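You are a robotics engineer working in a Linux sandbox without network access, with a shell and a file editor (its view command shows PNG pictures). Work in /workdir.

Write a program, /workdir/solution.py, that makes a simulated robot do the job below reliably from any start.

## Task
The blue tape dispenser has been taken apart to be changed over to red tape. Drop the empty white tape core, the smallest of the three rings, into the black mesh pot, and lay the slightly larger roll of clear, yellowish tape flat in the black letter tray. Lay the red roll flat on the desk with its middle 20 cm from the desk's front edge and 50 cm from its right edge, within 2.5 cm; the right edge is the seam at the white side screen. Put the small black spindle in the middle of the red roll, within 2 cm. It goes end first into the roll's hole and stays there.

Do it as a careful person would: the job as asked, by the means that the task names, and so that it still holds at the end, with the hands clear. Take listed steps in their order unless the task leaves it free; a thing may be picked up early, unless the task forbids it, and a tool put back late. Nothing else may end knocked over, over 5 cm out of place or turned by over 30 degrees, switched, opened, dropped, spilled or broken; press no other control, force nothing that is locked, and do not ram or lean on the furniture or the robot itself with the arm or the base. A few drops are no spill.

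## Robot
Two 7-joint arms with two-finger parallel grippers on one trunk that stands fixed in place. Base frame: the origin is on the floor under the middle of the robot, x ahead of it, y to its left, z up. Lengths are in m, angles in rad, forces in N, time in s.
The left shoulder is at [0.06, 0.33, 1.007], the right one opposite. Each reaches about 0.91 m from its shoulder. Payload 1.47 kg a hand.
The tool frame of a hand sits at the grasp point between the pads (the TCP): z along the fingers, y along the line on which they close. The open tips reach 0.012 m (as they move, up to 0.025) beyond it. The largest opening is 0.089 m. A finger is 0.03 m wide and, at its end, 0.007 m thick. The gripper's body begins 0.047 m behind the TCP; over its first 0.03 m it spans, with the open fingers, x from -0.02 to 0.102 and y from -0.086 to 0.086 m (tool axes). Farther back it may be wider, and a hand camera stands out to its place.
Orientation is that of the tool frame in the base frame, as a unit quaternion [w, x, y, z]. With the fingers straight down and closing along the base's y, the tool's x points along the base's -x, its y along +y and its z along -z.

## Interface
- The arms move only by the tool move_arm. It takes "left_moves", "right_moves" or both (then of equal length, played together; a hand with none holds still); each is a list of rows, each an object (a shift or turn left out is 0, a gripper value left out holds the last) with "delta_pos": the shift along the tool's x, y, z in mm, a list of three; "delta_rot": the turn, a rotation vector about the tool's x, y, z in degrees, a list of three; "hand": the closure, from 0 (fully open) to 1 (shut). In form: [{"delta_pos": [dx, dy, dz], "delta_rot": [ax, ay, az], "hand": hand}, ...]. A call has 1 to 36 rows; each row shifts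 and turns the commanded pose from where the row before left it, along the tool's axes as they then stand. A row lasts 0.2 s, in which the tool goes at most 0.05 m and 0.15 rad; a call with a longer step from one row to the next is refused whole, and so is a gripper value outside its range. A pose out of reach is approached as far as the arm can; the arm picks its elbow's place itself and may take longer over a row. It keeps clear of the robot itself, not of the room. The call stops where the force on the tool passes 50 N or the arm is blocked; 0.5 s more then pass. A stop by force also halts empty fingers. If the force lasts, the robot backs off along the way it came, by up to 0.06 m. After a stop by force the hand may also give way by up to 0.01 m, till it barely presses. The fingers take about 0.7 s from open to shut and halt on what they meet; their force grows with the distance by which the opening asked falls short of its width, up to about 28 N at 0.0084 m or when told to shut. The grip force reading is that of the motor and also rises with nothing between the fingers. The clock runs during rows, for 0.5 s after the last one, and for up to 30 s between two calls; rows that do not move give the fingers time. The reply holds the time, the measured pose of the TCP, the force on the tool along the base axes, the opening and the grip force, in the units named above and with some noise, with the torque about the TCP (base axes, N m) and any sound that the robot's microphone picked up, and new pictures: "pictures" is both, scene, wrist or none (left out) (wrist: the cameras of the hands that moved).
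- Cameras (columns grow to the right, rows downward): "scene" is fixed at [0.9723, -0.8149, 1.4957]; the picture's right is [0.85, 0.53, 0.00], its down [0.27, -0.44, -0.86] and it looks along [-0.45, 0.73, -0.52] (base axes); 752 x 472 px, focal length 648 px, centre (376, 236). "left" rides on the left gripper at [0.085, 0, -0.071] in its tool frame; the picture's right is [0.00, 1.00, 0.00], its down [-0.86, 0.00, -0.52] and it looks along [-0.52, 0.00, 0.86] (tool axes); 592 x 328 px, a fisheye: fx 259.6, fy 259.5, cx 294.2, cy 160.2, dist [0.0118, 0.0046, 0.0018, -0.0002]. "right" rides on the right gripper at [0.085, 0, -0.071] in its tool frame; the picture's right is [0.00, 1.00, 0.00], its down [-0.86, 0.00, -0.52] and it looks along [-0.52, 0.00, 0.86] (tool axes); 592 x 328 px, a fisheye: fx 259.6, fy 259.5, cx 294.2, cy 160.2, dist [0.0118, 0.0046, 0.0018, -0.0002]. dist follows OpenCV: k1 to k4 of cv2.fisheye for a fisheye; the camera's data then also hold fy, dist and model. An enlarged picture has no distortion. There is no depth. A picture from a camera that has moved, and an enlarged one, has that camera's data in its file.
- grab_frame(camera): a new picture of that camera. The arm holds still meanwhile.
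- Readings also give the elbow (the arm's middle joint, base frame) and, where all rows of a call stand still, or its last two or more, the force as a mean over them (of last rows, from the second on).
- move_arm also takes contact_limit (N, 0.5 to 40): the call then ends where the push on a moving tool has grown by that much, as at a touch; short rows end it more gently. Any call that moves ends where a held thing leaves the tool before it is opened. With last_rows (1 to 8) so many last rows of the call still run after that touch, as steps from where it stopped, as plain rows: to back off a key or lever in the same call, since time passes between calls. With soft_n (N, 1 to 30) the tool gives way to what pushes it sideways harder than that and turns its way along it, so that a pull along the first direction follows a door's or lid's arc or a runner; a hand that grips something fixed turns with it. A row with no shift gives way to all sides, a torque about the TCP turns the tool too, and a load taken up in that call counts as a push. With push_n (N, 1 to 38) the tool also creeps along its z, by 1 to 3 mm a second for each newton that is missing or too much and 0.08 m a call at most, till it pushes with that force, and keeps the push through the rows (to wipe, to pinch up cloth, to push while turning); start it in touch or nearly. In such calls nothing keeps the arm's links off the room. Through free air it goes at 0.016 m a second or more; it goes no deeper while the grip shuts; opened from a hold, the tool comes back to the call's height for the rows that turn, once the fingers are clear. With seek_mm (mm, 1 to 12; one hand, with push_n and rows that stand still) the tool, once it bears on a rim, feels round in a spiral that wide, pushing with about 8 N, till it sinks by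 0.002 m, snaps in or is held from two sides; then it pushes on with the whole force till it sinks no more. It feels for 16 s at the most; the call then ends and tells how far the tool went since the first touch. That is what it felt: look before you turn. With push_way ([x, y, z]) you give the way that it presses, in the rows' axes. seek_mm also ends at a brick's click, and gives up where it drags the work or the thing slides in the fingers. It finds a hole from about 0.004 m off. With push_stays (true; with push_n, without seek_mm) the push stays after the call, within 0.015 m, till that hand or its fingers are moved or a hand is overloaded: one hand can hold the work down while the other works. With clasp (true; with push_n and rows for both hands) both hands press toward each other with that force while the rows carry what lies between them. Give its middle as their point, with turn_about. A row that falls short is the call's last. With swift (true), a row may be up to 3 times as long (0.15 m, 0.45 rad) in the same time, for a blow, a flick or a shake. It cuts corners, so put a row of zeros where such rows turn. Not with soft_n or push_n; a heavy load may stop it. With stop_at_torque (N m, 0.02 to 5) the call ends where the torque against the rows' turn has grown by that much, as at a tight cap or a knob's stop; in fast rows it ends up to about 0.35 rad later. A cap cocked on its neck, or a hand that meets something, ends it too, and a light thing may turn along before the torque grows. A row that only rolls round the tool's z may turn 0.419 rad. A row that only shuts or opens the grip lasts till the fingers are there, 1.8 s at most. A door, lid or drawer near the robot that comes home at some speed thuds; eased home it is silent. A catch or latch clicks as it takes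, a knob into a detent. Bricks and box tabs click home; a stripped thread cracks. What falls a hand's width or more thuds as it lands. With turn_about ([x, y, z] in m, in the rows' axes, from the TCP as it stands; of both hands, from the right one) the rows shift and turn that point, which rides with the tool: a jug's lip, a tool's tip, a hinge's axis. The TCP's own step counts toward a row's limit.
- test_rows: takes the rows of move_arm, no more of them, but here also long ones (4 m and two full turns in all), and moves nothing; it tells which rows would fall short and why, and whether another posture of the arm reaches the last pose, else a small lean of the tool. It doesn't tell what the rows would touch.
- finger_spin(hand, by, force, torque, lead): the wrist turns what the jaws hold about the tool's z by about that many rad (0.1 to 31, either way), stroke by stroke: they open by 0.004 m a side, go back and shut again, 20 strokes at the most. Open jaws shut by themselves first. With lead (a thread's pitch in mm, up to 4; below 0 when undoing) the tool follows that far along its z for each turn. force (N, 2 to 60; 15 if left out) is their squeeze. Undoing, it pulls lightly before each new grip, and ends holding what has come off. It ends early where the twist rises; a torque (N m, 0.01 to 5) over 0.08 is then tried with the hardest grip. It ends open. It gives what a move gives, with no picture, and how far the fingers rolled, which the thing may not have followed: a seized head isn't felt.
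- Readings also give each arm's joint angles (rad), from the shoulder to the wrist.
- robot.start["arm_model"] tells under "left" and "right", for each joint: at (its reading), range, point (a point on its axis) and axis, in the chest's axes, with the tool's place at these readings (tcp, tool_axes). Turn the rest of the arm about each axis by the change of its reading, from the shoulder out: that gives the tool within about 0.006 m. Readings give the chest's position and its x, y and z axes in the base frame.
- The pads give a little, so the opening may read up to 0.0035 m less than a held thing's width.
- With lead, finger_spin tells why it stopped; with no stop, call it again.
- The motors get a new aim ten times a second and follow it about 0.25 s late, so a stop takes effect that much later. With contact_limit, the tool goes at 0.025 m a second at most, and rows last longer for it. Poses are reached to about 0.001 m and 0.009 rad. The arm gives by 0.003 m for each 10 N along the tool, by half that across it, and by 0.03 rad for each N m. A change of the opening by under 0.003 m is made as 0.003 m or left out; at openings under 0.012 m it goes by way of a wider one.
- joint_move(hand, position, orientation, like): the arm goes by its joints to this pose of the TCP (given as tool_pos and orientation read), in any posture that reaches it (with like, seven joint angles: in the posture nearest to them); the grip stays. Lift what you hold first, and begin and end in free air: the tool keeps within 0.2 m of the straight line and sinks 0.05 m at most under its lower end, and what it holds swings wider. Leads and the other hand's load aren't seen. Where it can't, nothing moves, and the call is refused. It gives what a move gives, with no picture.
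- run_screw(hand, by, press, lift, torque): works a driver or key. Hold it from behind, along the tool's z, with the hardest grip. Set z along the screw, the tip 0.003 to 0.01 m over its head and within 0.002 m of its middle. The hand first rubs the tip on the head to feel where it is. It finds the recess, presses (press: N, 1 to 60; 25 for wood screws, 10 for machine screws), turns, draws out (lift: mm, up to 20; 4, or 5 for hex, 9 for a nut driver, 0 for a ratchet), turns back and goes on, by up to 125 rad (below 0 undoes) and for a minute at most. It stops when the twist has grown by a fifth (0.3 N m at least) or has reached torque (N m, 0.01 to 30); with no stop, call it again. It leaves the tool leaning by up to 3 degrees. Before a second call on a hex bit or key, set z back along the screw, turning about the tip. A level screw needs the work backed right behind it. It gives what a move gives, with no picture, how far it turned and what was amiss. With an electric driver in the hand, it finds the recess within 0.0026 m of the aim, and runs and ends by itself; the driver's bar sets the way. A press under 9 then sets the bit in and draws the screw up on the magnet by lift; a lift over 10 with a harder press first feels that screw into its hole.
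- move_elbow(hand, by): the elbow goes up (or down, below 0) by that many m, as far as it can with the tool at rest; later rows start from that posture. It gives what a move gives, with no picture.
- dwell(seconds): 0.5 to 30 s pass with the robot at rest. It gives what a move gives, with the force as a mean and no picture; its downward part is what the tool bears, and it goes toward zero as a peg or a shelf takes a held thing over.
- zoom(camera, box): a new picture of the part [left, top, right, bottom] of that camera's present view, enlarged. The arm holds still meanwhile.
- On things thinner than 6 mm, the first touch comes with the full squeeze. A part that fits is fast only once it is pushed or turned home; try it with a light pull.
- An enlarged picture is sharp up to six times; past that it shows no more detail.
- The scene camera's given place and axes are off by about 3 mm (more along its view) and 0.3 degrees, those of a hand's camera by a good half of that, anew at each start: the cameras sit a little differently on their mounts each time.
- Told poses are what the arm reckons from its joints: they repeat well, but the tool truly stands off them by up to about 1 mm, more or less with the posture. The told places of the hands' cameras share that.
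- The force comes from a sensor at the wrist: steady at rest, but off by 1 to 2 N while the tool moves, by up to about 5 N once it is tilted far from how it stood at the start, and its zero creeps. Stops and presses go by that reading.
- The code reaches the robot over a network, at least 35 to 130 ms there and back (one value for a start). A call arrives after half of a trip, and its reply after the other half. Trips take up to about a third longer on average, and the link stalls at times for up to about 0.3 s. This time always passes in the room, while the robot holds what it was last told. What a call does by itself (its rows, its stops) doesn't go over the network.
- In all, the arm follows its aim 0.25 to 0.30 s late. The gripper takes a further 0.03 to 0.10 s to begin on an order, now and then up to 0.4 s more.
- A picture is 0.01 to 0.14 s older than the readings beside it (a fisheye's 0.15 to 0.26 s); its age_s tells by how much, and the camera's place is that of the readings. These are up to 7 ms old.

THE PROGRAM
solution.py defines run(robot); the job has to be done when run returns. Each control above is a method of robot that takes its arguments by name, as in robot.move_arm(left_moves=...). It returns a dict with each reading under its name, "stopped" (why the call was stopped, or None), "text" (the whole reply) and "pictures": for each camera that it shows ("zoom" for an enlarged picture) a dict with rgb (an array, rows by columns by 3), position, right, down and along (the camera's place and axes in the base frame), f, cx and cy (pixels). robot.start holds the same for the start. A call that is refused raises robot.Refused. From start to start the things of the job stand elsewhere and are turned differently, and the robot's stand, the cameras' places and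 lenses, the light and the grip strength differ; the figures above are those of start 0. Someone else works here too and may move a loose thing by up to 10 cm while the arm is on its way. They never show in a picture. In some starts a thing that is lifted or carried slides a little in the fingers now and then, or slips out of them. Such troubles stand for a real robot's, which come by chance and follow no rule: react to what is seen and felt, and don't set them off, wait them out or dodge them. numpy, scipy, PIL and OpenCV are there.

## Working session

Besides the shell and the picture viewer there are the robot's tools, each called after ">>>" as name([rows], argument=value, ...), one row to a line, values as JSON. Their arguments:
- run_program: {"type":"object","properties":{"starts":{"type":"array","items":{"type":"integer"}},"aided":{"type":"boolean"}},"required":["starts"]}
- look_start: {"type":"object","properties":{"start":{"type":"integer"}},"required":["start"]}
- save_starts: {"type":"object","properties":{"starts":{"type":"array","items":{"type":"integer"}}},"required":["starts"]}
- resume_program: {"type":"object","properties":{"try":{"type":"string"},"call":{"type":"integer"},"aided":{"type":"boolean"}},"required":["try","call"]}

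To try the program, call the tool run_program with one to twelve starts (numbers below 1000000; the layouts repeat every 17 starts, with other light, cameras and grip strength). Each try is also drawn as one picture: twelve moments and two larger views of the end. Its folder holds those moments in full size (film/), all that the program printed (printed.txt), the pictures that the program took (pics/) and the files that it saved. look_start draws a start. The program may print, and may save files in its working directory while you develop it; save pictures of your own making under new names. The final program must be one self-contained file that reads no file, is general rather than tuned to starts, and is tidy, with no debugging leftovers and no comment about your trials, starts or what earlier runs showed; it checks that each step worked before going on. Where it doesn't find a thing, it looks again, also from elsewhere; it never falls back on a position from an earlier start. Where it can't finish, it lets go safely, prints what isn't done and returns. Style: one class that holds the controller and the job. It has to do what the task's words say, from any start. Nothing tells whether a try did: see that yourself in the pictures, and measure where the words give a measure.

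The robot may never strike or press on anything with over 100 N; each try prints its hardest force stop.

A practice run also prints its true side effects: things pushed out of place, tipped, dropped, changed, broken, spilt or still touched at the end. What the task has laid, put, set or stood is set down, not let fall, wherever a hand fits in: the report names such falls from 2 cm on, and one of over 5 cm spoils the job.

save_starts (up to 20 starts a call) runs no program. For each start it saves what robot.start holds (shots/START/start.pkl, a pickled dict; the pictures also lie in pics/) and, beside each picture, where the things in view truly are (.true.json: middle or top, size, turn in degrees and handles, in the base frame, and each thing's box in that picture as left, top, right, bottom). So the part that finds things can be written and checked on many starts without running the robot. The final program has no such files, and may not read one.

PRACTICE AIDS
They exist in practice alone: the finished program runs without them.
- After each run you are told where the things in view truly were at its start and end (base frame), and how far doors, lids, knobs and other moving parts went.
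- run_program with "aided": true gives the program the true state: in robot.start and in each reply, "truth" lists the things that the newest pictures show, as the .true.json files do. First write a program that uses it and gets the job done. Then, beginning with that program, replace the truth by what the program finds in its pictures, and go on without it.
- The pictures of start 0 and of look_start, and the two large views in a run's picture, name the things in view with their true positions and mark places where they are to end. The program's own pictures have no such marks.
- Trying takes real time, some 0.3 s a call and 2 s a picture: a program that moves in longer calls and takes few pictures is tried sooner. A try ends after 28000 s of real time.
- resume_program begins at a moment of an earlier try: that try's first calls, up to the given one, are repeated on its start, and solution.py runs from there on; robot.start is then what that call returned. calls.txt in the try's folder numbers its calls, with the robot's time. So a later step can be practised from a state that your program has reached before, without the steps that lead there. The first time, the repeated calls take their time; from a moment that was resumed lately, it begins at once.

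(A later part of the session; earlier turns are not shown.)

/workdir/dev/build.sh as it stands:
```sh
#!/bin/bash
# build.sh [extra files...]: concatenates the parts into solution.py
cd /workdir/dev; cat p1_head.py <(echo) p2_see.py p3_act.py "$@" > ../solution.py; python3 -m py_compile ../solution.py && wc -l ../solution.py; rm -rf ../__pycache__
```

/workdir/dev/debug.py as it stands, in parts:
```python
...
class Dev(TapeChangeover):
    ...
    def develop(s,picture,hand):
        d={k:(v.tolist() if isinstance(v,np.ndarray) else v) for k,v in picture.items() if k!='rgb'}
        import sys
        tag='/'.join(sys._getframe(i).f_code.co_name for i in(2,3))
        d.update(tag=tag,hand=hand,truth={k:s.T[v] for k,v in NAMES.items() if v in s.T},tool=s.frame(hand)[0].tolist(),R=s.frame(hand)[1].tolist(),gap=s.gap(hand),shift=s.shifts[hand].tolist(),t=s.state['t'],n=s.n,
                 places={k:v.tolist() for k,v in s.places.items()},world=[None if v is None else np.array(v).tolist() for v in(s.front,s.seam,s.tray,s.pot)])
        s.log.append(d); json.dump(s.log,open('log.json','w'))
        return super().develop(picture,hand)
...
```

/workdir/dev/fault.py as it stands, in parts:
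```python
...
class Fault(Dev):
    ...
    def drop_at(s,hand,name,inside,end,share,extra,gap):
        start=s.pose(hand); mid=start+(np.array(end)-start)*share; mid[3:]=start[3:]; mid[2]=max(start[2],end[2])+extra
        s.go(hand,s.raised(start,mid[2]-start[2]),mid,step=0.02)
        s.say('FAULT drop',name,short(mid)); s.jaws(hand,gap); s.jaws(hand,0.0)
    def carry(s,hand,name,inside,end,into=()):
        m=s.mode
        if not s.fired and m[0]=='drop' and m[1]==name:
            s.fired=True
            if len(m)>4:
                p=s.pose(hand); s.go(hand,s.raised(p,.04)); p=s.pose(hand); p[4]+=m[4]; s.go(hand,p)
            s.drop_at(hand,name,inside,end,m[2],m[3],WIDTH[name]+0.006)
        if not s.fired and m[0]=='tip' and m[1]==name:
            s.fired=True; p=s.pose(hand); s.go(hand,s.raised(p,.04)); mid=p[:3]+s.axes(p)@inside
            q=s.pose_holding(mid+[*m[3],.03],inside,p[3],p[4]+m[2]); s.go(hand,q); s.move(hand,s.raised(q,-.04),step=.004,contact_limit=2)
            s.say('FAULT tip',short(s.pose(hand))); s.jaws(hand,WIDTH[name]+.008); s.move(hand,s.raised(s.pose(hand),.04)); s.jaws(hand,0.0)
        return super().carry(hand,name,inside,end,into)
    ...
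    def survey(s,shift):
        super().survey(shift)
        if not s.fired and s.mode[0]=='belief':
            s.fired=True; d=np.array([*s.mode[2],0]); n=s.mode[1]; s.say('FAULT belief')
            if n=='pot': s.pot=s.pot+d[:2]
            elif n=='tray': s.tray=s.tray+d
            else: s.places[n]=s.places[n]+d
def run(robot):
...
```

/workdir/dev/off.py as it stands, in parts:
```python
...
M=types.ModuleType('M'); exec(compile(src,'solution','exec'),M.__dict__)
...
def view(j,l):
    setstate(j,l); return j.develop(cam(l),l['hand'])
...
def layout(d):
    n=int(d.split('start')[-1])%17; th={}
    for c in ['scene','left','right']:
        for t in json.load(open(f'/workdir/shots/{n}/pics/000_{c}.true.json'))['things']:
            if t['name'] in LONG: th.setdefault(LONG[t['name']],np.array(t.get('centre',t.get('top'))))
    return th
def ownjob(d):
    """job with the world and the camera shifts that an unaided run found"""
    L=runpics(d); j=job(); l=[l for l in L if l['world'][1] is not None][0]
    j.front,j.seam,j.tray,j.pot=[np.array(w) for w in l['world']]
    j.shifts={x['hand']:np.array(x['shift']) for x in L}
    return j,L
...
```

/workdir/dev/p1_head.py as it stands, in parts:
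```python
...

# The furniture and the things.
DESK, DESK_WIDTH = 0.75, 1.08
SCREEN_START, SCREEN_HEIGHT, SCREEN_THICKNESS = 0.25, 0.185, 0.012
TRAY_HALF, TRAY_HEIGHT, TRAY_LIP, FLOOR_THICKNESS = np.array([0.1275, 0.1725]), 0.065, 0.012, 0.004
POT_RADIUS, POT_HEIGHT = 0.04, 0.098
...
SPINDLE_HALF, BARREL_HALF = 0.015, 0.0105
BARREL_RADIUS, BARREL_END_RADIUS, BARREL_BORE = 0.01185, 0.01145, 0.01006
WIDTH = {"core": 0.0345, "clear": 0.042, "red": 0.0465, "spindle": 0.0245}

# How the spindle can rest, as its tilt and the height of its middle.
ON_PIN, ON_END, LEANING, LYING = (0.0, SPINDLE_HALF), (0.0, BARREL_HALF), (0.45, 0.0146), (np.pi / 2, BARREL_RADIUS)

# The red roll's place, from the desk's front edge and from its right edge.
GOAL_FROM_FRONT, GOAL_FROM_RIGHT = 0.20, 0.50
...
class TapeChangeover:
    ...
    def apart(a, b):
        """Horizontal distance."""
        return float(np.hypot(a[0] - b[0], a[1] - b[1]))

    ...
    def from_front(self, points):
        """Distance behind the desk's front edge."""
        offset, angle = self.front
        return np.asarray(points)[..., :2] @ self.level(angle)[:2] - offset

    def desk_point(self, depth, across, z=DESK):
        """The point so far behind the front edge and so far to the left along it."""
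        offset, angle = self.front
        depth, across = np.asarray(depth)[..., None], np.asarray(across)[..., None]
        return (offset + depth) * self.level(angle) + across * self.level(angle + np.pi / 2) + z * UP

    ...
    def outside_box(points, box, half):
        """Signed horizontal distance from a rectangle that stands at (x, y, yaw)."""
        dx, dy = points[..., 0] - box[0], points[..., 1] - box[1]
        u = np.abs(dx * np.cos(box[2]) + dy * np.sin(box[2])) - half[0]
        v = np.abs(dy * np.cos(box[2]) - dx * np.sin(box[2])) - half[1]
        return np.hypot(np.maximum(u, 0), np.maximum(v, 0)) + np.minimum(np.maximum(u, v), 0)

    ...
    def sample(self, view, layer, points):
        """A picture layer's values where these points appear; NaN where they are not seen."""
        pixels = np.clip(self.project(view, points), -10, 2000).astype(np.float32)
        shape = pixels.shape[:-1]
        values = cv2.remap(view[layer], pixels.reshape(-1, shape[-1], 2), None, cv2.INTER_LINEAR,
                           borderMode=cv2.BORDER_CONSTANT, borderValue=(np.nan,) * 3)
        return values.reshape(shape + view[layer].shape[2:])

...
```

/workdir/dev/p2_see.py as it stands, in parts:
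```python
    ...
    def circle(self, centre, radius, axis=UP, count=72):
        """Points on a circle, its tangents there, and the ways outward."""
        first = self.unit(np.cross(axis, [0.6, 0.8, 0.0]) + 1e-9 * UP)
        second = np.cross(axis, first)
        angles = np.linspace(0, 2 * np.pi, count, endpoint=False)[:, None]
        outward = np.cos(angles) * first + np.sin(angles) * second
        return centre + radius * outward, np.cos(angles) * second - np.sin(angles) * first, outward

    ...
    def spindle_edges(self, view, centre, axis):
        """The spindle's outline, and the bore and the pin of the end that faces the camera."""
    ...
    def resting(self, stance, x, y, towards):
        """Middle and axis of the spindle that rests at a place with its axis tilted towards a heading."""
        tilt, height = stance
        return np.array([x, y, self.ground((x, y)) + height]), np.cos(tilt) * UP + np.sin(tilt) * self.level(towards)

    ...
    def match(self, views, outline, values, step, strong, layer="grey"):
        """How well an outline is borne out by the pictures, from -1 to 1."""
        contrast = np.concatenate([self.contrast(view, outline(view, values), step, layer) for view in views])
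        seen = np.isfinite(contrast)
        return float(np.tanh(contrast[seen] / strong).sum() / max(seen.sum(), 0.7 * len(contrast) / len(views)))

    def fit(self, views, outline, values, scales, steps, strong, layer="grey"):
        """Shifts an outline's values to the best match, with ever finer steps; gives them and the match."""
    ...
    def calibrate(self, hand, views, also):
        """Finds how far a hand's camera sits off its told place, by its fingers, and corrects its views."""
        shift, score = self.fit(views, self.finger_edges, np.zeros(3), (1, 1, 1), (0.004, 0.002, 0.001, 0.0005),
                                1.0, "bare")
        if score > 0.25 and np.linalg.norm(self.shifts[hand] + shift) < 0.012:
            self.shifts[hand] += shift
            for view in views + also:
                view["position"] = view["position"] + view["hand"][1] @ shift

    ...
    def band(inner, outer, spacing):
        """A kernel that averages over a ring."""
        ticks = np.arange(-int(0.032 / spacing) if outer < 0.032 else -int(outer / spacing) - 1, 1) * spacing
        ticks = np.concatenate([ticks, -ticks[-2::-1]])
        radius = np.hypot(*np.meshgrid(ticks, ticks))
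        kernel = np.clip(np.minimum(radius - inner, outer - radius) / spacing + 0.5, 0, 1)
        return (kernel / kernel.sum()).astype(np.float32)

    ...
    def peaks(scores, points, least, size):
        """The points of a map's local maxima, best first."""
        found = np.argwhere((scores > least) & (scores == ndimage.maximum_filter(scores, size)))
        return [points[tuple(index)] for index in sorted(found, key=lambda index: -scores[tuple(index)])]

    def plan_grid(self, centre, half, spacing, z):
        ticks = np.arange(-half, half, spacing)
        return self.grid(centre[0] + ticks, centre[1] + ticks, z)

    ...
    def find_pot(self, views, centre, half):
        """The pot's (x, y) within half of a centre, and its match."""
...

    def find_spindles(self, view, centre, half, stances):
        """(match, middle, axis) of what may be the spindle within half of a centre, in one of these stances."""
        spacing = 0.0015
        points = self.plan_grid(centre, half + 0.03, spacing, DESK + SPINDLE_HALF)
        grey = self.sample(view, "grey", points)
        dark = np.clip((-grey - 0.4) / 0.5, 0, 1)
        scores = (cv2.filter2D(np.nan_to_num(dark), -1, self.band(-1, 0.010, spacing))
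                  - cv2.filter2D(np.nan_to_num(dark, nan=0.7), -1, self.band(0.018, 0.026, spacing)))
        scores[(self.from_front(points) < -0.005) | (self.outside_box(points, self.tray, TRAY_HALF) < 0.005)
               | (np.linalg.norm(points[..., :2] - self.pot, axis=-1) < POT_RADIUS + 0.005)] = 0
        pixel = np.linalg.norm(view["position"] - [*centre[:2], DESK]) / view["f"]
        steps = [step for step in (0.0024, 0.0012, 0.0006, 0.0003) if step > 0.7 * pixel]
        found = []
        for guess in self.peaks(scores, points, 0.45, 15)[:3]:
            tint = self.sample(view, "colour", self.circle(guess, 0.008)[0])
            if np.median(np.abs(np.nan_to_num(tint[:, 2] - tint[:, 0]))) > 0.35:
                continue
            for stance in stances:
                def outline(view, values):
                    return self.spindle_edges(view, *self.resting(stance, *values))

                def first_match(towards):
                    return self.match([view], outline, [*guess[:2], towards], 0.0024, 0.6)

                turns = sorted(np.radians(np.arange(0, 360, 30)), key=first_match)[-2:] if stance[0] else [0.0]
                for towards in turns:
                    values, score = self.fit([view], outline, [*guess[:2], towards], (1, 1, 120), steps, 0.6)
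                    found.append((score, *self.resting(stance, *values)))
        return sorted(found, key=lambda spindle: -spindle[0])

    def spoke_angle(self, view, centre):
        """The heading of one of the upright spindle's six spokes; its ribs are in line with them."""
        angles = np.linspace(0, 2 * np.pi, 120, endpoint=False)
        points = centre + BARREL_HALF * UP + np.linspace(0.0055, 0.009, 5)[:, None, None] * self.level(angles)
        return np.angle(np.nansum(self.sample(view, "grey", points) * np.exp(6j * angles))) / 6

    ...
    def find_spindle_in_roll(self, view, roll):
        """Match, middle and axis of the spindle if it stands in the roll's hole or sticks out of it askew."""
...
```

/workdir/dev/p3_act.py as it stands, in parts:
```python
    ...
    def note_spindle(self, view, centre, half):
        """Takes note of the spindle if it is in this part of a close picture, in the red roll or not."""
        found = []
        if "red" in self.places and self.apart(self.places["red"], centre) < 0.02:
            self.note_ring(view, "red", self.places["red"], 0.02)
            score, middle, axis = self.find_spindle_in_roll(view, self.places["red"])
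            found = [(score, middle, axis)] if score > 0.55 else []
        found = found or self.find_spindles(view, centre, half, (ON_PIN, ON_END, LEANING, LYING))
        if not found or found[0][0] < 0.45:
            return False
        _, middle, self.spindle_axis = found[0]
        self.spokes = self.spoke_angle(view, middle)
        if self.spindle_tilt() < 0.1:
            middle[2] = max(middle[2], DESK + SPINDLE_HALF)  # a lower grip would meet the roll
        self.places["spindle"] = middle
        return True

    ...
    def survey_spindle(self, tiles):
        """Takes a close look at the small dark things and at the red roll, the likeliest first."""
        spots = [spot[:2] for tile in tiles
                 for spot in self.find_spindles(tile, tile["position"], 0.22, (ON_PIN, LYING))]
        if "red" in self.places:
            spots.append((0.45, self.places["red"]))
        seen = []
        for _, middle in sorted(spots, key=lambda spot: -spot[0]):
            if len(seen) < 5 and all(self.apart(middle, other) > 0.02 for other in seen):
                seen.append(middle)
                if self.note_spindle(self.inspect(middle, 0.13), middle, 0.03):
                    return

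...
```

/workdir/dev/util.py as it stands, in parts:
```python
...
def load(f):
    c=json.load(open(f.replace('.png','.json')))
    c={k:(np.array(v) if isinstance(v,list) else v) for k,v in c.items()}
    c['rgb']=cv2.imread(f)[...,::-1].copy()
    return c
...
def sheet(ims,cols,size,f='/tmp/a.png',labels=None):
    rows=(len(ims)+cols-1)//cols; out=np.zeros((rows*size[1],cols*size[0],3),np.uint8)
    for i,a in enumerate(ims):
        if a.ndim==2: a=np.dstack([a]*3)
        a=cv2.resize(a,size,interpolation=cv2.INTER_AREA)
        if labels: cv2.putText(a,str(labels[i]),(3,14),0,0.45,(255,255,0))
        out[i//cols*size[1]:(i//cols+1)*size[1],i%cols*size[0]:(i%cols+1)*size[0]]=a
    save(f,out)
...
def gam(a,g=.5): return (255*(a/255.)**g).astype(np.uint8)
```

View /tmp/a.png

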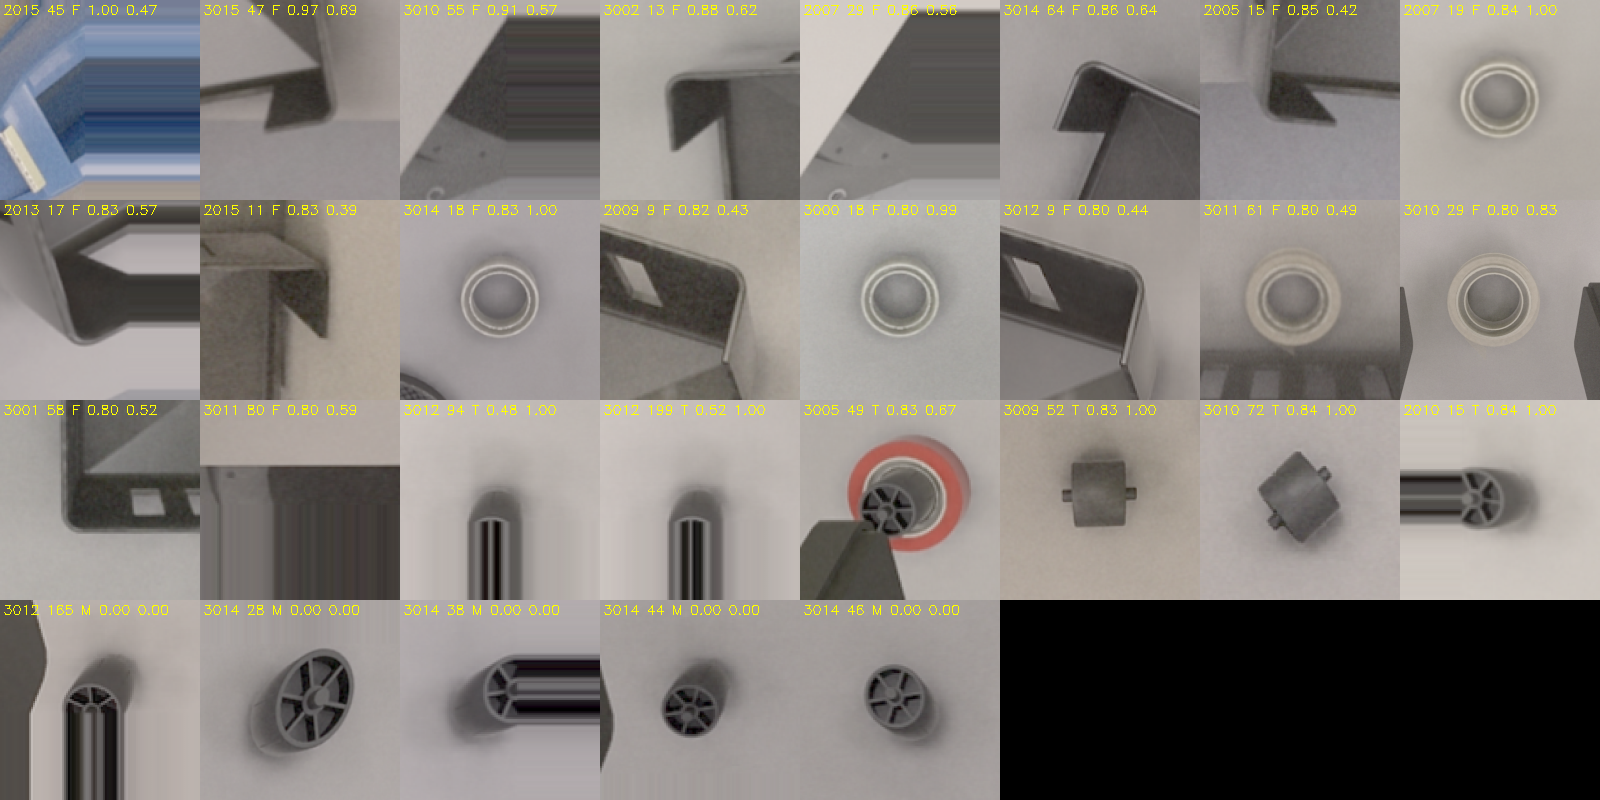

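```bash
cd /workdir; cat > /tmp/s5.py <<'E'
import sys; sys.path.insert(0,'/workdir/dev')
from off import *
from multiprocessing import Pool
cv2.setNumThreads(1)
R=[r for r in pickle.load(open('/tmp/sp.pkl','rb')) if r[3]!='MISS' and not (r[3] and r[4]) and (r[3] or r[6]>.6)]
def one(n):
    d=glob.glob('/workdir/runs/*_start'+n)[0]; j,L=ownjob(d); out=[]; vs={}
    for r in R:
        if r[0]!=n: continue
        l=L[r[1]]
        if l['world'][2] and l['world'][3]: j.tray,j.pot=np.array(l['world'][2]),np.array(l['world'][3])
        if r[1] not in vs: vs[r[1]]=view(j,l)
        v=vs[r[1]]
        f=j.find_spindles(v,np.array([r[10],r[11],.765]),.005,(M.ON_PIN,M.LYING) if r[2]=='survey' else (M.ON_PIN,M.ON_END,M.LEANING,M.LYING))
        if not f: continue
        s,m,a=f[0]
        o=lambda v,_: j.spindle_edges(v,m,a)[:4]
        ar=j.sample(v,'grey',np.stack([j.circle(m,q)[0] for q in(0.024,0.03)]))
        ins=j.sample(v,'grey',np.stack([j.circle(m,q)[0] for q in(0.003,0.007)]))
        out.append((r[:4],[s]+[j.match([v],o,None,st,sg) for st,sg in((.002,.3),(.002,.6),(.003,.6),(.004,.6))]+[np.mean(ar>-.35),np.mean(~(ar<-.35)),np.nanmean(ins)],m))
    return out
if __name__=='__main__':
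    with Pool(2) as p: X=[x for r in p.imap(one,sorted({r[0] for r in R})) for x in r]
    pickle.dump(X,open('/tmp/sp2.pkl','wb')); print(len(X))
E
time timeout 570 python3 /tmp/s5.py 2>&1 | tail -3
cat > /tmp/s6.py <<'E'
import pickle,numpy as np
X=pickle.load(open('/tmp/sp2.pkl','rb'))
np.set_printoptions(precision=2,suppress=True,linewidth=170)
for name,f in (('c.002/.6*ar',lambda x:x[2]*(.5+.5*x[6])),('c.003*ar',lambda x:x[3]*(.5+.5*x[6])),('c.004*ar',lambda x:x[4]*(.5+.5*x[6])),('c.002*ar0',lambda x:x[2]*x[6]),('mean',lambda x:(x[0]+x[2]+x[6])/3)):
  print(name)
  for kinds in(('survey',),('inspect','look_at')):
    TP=sorted(f(x[1]) for x in X if x[0][2] in kinds and x[0][3]); FP=sorted(f(x[1]) for x in X if x[0][2] in kinds and not x[0][3])
    print('  ',kinds[0],'TP',np.array(TP[:10]),'FP',np.array(FP[::-1][:10]))
f=lambda x:x[2]*x[6]
for x in sorted([x for x in X if x[0][3] and x[0][2]!='survey'],key=lambda x:f(x[1]))[:8]: print(x[0],np.array(x[1]),x[2])
for x in sorted([x for x in X if not x[0][3] and x[0][2]!='survey'],key=lambda x:-f(x[1]))[:10]: print(x[0],np.array(x[1]),x[2])
E
python3 /tmp/s6.py
```

```text
503
c.002/.6*ar
   survey TP [0.27 0.31 0.33 0.36 0.42 0.43 0.44 0.47 0.47 0.52] FP [0.7  0.62 0.62 0.61 0.6  0.59 0.58 0.57 0.57 0.56]
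   inspect TP [0.58 0.61 0.64 0.69 0.69 0.72 0.76 0.77 0.77 0.77] FP [0.7  0.66 0.62 0.62 0.59 0.58 0.58 0.57 0.56 0.56]
c.003*ar
   survey TP [0.2  0.41 0.44 0.44 0.45 0.47 0.48 0.54 0.58 0.6 ] FP [0.75 0.72 0.67 0.66 0.66 0.63 0.63 0.62 0.61 0.61]
   inspect TP [0.61 0.63 0.71 0.75 0.76 0.76 0.77 0.8  0.82 0.83] FP [0.81 0.72 0.71 0.67 0.66 0.64 0.64 0.63 0.63 0.62]
c.004*ar
   survey TP [0.27 0.4  0.45 0.49 0.51 0.53 0.57 0.58 0.63 0.64] FP [0.77 0.77 0.72 0.7  0.68 0.67 0.66 0.66 0.65 0.65]
   inspect TP [0.59 0.61 0.73 0.78 0.8  0.81 0.81 0.82 0.83 0.85] FP [0.84 0.79 0.78 0.76 0.76 0.74 0.74 0.73 0.72 0.71]
c.002*ar0
   survey TP [0.25 0.31 0.33 0.34 0.36 0.41 0.43 0.47 0.47 0.49] FP [0.57 0.56 0.56 0.55 0.54 0.54 0.53 0.5  0.48 0.47]
   inspect TP [0.53 0.6  0.6  0.6  0.62 0.68 0.72 0.74 0.75 0.76] FP [0.63 0.58 0.57 0.56 0.56 0.55 0.55 0.55 0.54 0.54]
mean
   survey TP [0.46 0.53 0.56 0.58 0.58 0.58 0.59 0.59 0.6  0.61] FP [0.72 0.71 0.71 0.69 0.69 0.67 0.66 0.64 0.64 0.63]
   inspect TP [0.59 0.64 0.67 0.69 0.7  0.71 0.71 0.71 0.72 0.72] FP [0.76 0.7  0.69 0.65 0.64 0.64 0.63 0.63 0.63 0.63]
('3009', 30, 'look_at', True) [ 0.29  0.72  0.62  0.65  0.66  0.28  0.86 -1.87] [0.51 0.03 0.76]
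('3005', 55, 'look_at', True) [ 0.56  0.92  0.79  0.86  0.93  0.76  0.76 -2.13] [ 0.68 -0.02  0.77]
('3005', 54, 'look_at', True) [ 0.53  0.92  0.78  0.85  0.91  0.77  0.77 -1.63] [ 0.68 -0.02  0.77]
('2004', 24, 'look_at', True) [ 0.41  0.68  0.61  0.63  0.59  0.7   0.99 -1.51] [0.43 0.13 0.76]
('2006', 26, 'look_at', True) [ 0.32  0.81  0.66  0.73  0.76  0.48  0.93 -1.6 ] [0.52 0.03 0.76]
('3005', 52, 'inspect', True) [ 0.5   0.98  0.9   0.88  0.89  0.76  0.76 -1.75] [ 0.68 -0.02  0.77]
('3009', 52, 'look_at', True) [ 0.62  0.83  0.72  0.76  0.8   1.    1.   -1.02] [0.53 0.04 0.76]
('3004', 35, 'look_at', True) [ 0.65  0.98  0.88  0.94  0.96  0.79  0.85 -2.16] [0.61 0.07 0.77]
('2001', 24, 'look_at', False) [ 0.7   0.78  0.76  0.78  0.78  0.6   0.82 -1.76] [0.35 0.1  0.76]
('3000', 18, 'look_at', False) [ 0.33  0.81  0.58  0.63  0.65  0.99  0.99 -0.66] [0.55 0.03 0.76]
('2007', 19, 'look_at', False) [ 0.32  0.82  0.57  0.63  0.69  1.    1.   -0.62] [ 0.64 -0.01  0.76]
('3014', 18, 'look_at', False) [ 0.32  0.8   0.56  0.62  0.68  1.    1.   -0.64] [0.51 0.15 0.76]
('2013', 17, 'look_at', False) [ 0.33  0.79  0.56  0.62  0.66  1.    1.   -0.6 ] [ 0.5  -0.07  0.76]
('2013', 17, 'look_at', False) [ 0.44  0.8   0.76  0.77  0.78  0.35  0.73 -2.01] [ 0.45 -0.2   0.76]
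('3009', 18, 'look_at', False) [ 0.39  0.76  0.55  0.27  0.43  1.    1.   -0.6 ] [ 0.67 -0.05  0.77]
('2000', 18, 'look_at', False) [ 0.32  0.78  0.55  0.64  0.65  1.    1.   -0.59] [0.45 0.19 0.76]
('3010', 55, 'look_at', False) [ 0.63  0.77  0.7   0.68  0.68  0.32  0.76 -1.76] [0.39 0.08 0.76]
('2007', 29, 'look_at', False) [ 0.61  0.78  0.71  0.73  0.75  0.32  0.75 -1.67] [0.4  0.08 0.76]
real	3m58.091s
user	7m47.910s
sys	0m1.429s
```

```bash
cd /workdir; python3 - <<'E'
import re
p='dev/p2_see.py'; s=open(p).read()
a=s.index('    def find_spindles('); b=s.index('    def spoke_angle(')
s=s[:a]+'''    def fit_spindle(self, view, guess, stances):
        """Middle and axis of the spindle near a guess, in the stance that matches best."""
        pixel = np.linalg.norm(view["position"] - guess) / view["f"]
        steps = [step for step in (0.0024, 0.0012, 0.0006, 0.0003) if step > 0.7 * pixel]
        fits = []
        for stance in stances:
            def outline(view, values):
                return self.spindle_edges(view, *self.resting(stance, *values))

            def first_match(towards):
                return self.match([view], outline, [*guess[:2], towards], 0.0024, 0.6)

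            for towards in sorted(np.radians(np.arange(0, 360, 30)), key=first_match)[-2:] if stance[0] else [0.0]:
                values, score = self.fit([view], outline, [*guess[:2], towards], (1, 1, 120), steps, 0.6)
                fits.append((score, self.resting(stance, *values)))
        return max(fits, key=lambda fit: fit[0])[1]

    def spindle_likeness(self, view, middle, axis):
        """Near 1 for a black thing with the spindle's outline and the light desk all round it."""
        inside, around = (self.sample(view, "colour", np.vstack([self.circle(middle, radius)[0] for radius in radii]))
                          for radii in ((0.003, 0.007), (0.024, 0.03)))
        inside = np.nan_to_num(inside)
        black = np.clip(-inside.mean(), 0, 1) * (np.median(np.abs(inside[:, 2] - inside[:, 0])) < 0.35)
        outline = self.match([view], lambda view, _: self.spindle_edges(view, middle, axis)[:4], None, 0.002, 0.3)
        return black * outline * (1 + np.mean(around.mean(1) > -0.35)) / 2

    def find_spindles(self, view, centre, half, stances):
        """(likeness, middle, axis) of what may be the spindle within half of a centre, best first."""
        spacing = 0.0015
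        points = self.plan_grid(centre, half + 0.03, spacing, DESK + SPINDLE_HALF)
        dark = np.clip((-self.sample(view, "grey", points) - 0.4) / 0.5, 0, 1)
        scores = (cv2.filter2D(np.nan_to_num(dark), -1, self.band(-1, 0.010, spacing))
                  - cv2.filter2D(np.nan_to_num(dark, nan=0.7), -1, self.band(0.018, 0.026, spacing)))
        scores[(self.from_front(points) < -0.005) | (self.from_front(points) > DESK_DEPTH)
               | (self.outside_box(points, self.tray, TRAY_HALF) < 0.005)
               | (np.linalg.norm(points[..., :2] - self.pot, axis=-1) < POT_RADIUS + 0.005)] = 0
        fits = [self.fit_spindle(view, guess, stances) for guess in self.peaks(scores, points, 0.45, 15)[:3]]
        return sorted([(self.spindle_likeness(view, *fit), *fit) for fit in fits], key=lambda found: -found[0])

'''+s[b:]
open(p,'w').write(s)
p='dev/p1_head.py'; s=open(p).read()
s=s.replace("DESK, DESK_WIDTH = 0.75, 1.08","DESK, DESK_WIDTH, DESK_DEPTH = 0.75, 1.08, 0.53")
open(p,'w').write(s)
E
cat > /tmp/s7.py <<'E'
import sys; sys.path.insert(0,'/workdir/dev')
from off import *
d='/workdir/runs/014_start3010'; j,L=ownjob(d)
idx=[i for i,l in enumerate(L) if l['tag']=='frame_view/survey']
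for k in range(0,len(idx),4):
    j.shifts={h:np.zeros(3) for h in M.SIDE}
    W=[view(j,L[i]) for i in idx[k:k+4]]
    o=[]
    for steps in((0.004,0.002,0.001,0.0005),(0.002,0.001,0.0005)):
        sh,sc=j.fit(W,j.finger_edges,np.zeros(3),(1,1,1),steps,1.0,'bare'); o+= [sh*1000,round(sc,2)]
    print(k//8,L[idx[k]]['hand'],*o)
k=64; j.shifts={x['hand']:np.array(x['shift']) for x in L}
W=[view(j,L[i]) for i in idx[k:k+8]]
print(j.find_pot(W,j.desk_point(.25,.05),.6), [l['shift'] for l in (L[idx[k]],L[idx[k+4]])])
sheet([gam(w['rgb']) for w in W],4,(444,246))
E
python3 /tmp/s7.py
```

```text
0 left [-0.14  0.16  1.47] 0.54 [-0.15  0.15  1.5 ] 0.54
0 right [-0.42  0.72 -1.27] 0.53 [-0.43  0.74 -1.28] 0.53
1 left [0.06 0.63 1.52] 0.57 [0.03 0.63 1.47] 0.57
1 right [-1.04  0.86 -1.12] 0.5 [-1.06  0.85 -1.13] 0.5
2 left [-0.16  0.29  1.79] 0.53 [-0.21  0.27  1.79] 0.53
2 right [-0.83  0.98 -1.27] 0.55 [-0.84  0.98 -1.26] 0.55
3 left [0.01 0.56 1.45] 0.56 [0.02 0.58 1.44] 0.56
3 right [-0.93  1.37 -1.07] 0.54 [-0.9   1.36 -1.11] 0.54
4 left [-0.04  0.53  1.73] 0.53 [-0.07  0.54  1.69] 0.53
4 right [-0.7   0.65 -1.48] 0.47 [-0.68  0.65 -1.49] 0.47
5 left [-0.47 -0.24  2.02] 0.44 [-0.5  -0.22  2.06] 0.44
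5 right [-1.01  0.92 -1.22] 0.51 [-1.    0.95 -1.2 ] 0.51
6 left [0.03 0.69 1.24] 0.56 [0.03 0.71 1.2 ] 0.56
6 right [-0.82  1.15 -1.28] 0.51 [-0.78  1.15 -1.35] 0.51
7 left [-0.25  0.22  1.9 ] 0.54 [-0.25  0.23  1.93] 0.54
7 right [-0.86  1.04 -1.27] 0.56 [-0.87  1.04 -1.25] 0.56
8 left [-0.23  0.16  1.45] 0.58 [-0.25  0.18  1.5 ] 0.58
8 right [-0.48  0.64 -1.56] 0.58 [-0.48  0.65 -1.56] 0.58
9 left [-0.21  0.3   1.75] 0.54 [-0.24  0.3   1.73] 0.54
9 right [-1.03  1.07 -0.86] 0.46 [-1.04  1.06 -0.89] 0.46
10 left [-0.17  0.13  1.96] 0.55 [-0.15  0.11  1.96] 0.55
10 right [-0.91  0.63 -1.38] 0.51 [-0.94  0.65 -1.41] 0.51
11 left [-0.17  0.21  1.95] 0.56 [-0.2   0.21  1.93] 0.56
11 right [-0.91  1.13 -1.3 ] 0.57 [-0.92  1.14 -1.28] 0.57
(array([0.48, 0.26]), np.float64(0.34617240340621386)) [[-0.0002514522790152468, 0.00022670573377377346, 0.0019035505355906876], [-0.0018089136074256919, 0.000908650128422999, 0.011465731476557177]]
```

View /tmp/a.png

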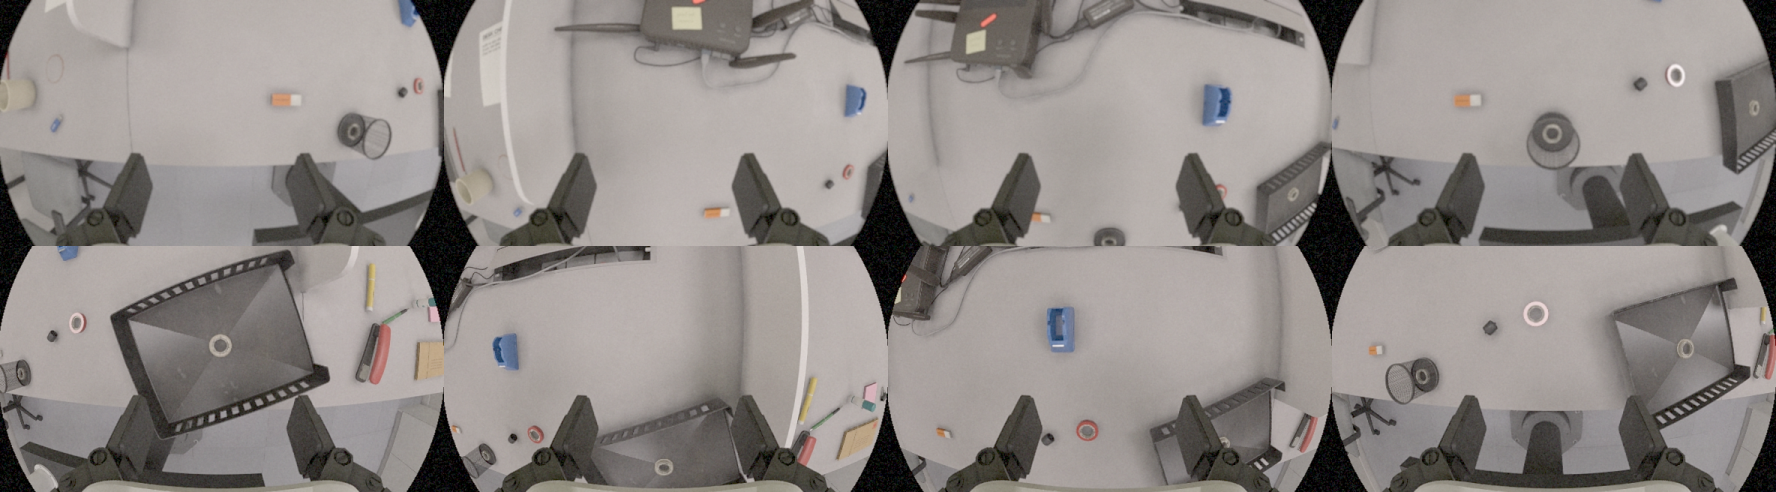

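```bash
cd /workdir; python3 - <<'E'
p='dev/p2_see.py'; s=open(p).read()
old=s[s.index('        shift, score = self.fit(views, self.finger_edges'):s.index('            self.shifts[hand] += shift')]
new='''        steps = (0.004, 0.002, 0.001, 0.0005)
        shift, score = max((self.fit(views, self.finger_edges, np.zeros(3), (1, 1, 1), steps[first:], 1.0, "bare")
                            for first in range(3)), key=lambda fit: fit[1])
        if score > 0.25 and np.linalg.norm(self.shifts[hand] + shift) < 0.01:
'''
s=s.replace(old,new); open(p,'w').write(s)
p='dev/p3_act.py'; s=open(p).read()
s=s.replace("if not found or found[0][0] < 0.45:","if not found or found[0][0] < 0.65:")
s=s.replace("""            score, middle, axis = self.find_spindle_in_roll(view, self.places["red"])
            found = [(score, middle, axis)] if score > 0.55 else []
        found = found or self.find_spindles(view, centre, half, (ON_PIN, ON_END, LEANING, LYING))
        if not found or found[0][0] < 0.65:
            return False
""","""            found = [one for one in [self.find_spindle_in_roll(view, self.places["red"])] if one[0] > 0.55]
        found = found or [one for one in self.find_spindles(view, centre, half, STANCES) if one[0] > 0.65]
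        if not found:
            return False
""")
s=s.replace("spots.append((0.45, self.places[\"red\"]))","spots.append((0.7, self.places[\"red\"]))")
open(p,'w').write(s)
p='dev/p1_head.py'; s=open(p).read()
s=s.replace("ON_PIN, ON_END, LEANING, LYING = (0.0, SPINDLE_HALF), (0.0, BARREL_HALF), (0.45, 0.0146), (np.pi / 2, BARREL_RADIUS)\n",
"ON_PIN, ON_END, LEANING, LYING = (0.0, SPINDLE_HALF), (0.0, BARREL_HALF), (0.45, 0.0146), (np.pi / 2, BARREL_RADIUS)\nSTANCES = ON_PIN, ON_END, LEANING, LYING\n")
open(p,'w').write(s)
E
cat > /tmp/s8.py <<'E'
import sys; sys.path.insert(0,'/workdir/dev')
from off import *
from multiprocessing import Pool
cv2.setNumThreads(1)
ALL=sorted(glob.glob('/workdir/runs/01[1-4]_*'))
def one(d):
    j,L=ownjob(d); T=layout(d); out=[]
    idx=[i for i,l in enumerate(L) if l['tag']=='zoom_view/survey']
    for k in ([0] if d[-4:]!='3010' else [0,16,24]):
        l=L[idx[k+7]]; t=np.array(l['truth']['spindle']['centre']) if 'spindle' in l['truth'] else T['spindle']
        c=[(s,j.apart(m,t)<.015) for i in idx[k:k+8] for v in [view(j,L[i])] for s,m,a in j.find_spindles(v,v['position'],.22,(M.ON_PIN,M.LYING))]
        out.append('%s T %.2f F %.2f'%(d[-4:],max([s for s,ok in c if ok],default=0),max([s for s,ok in c if not ok],default=0)))
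    return ' '.join(out)
if __name__=='__main__':
    with Pool(2) as p: print(' | '.join(p.imap(one,ALL)))
E
time timeout 570 python3 /tmp/s8.py
```

```text
2000 T 0.90 F 0.48 | 2001 T 0.97 F 0.57 | 2002 T 0.98 F 0.41 | 2003 T 0.98 F 0.56 | 2004 T 0.95 F 0.35 | 2005 T 0.98 F 0.60 | 2006 T 0.97 F 0.36 | 2007 T 0.78 F 0.55 | 2008 T 0.98 F 0.53 | 2009 T 0.98 F 0.59 | 2010 T 0.98 F 0.36 | 2011 T 0.98 F 0.49 | 2012 T 0.99 F 0.47 | 2013 T 0.98 F 0.41 | 2014 T 0.95 F 0.34 | 2015 T 0.97 F 0.58 | 3000 T 0.96 F 0.36 | 3001 T 0.97 F 0.48 | 3002 T 0.99 F 0.71 | 3003 T 0.80 F 0.45 | 3004 T 0.97 F 0.57 | 3005 T 0.98 F 0.40 | 3006 T 0.99 F 0.57 | 3007 T 0.95 F 0.40 | 3008 T 0.98 F 0.38 | 3009 T 0.97 F 0.38 | 3010 T 0.80 F 0.50 3010 T 1.00 F 0.39 3010 T 0.98 F 0.50 | 3011 T 0.98 F 0.58 | 3012 T 0.98 F 0.58 | 3013 T 0.98 F 0.39 | 3014 T 0.98 F 0.51 | 3015 T 0.99 F 0.45
real	1m21.248s
user	2m40.108s
sys	0m0.419s
```

```bash
cd /workdir; cp dev/p1_head.py dev/p2_see.py dev/p3_act.py dev/keep/; python3 - <<'E'
import re
for p in('dev/p1_head.py','dev/p2_see.py','dev/p3_act.py'):
    s=open(p).read()
    for a,b in(('"core"','CORE'),('"clear"','CLEAR'),('"red"','RED'),('"spindle"','SPINDLE'),('"pot"','POT')):
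        s=s.replace(a,b)
    if 'p1' in p:
        s=s.replace("# The furniture and the things.\n",'# The furniture and the things.\nCORE, CLEAR, RED, SPINDLE, POT = "core", "clear roll", "red roll", "spindle", "pot"\n')
    open(p,'w').write(s)
s=open('dev/debug.py').read()
s=s.replace("places={k:v.tolist()","places={k.split()[0]:v.tolist()")
open('dev/debug.py','w').write(s)
s=open('dev/fault.py').read()
s=s.replace("m[1]==name","m[1]==name.split()[0]").replace("else: s.places[n]=s.places[n]+d","else: n=[k for k in s.places if k.startswith(n)][0]; s.places[n]=s.places[n]+d")
s=s.replace("mid[2]=max(start[2],end[2])+extra","mid[2]=max(start[2],end[2])+extra+(.055 if name==CLEAR else 0)")
open('dev/fault.py','w').write(s)
E
dev/build.sh debug.py; grep -n "f\"" solution.py | head -20
```

```text
1265 ../solution.py
215:        return np.stack([camera["cx"] + camera["f"] * x * scale,
216:                         camera["cy"] + camera.get("fy", camera["f"]) * y * scale], -1)
235:            cv2.polylines(hidden, [outline], True, 1, int(view["f"] * 0.04))
238:            hidden[np.hypot(columns - view["cx"], rows - view["cy"]) > 1.08 * view["f"]] = 1
261:        half = max(camera["f"] * np.arctan2(span / 2, np.linalg.norm(point - camera["position"])), width / 12)
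504:        spacing = np.clip(np.linalg.norm(view["position"] - [*centre[:2], z]) / view["f"], 0.0003, 0.0006)
522:        pixel = np.linalg.norm(view["position"] - guess) / view["f"]
824:            raise RuntimeError(f"the {hand} hand did not get there: {stopped or 'out of reach'}")
862:            raise RuntimeError(f"the {name} is not in the hand")
950:            raise RuntimeError(f"the {name} is no longer where it was")
1027:                raise RuntimeError(f"there is no way to move the {name}")
1042:        raise RuntimeError(f"the {name} does not stay in one place")
1060:            raise RuntimeError(f"something is in the way under the {name}")
1151:            raise RuntimeError(f"the {name} is not to be seen")
1164:            raise RuntimeError(f"the {name} is not to be seen in its place")
1185:            print(f"Trouble: {trouble}.")
```

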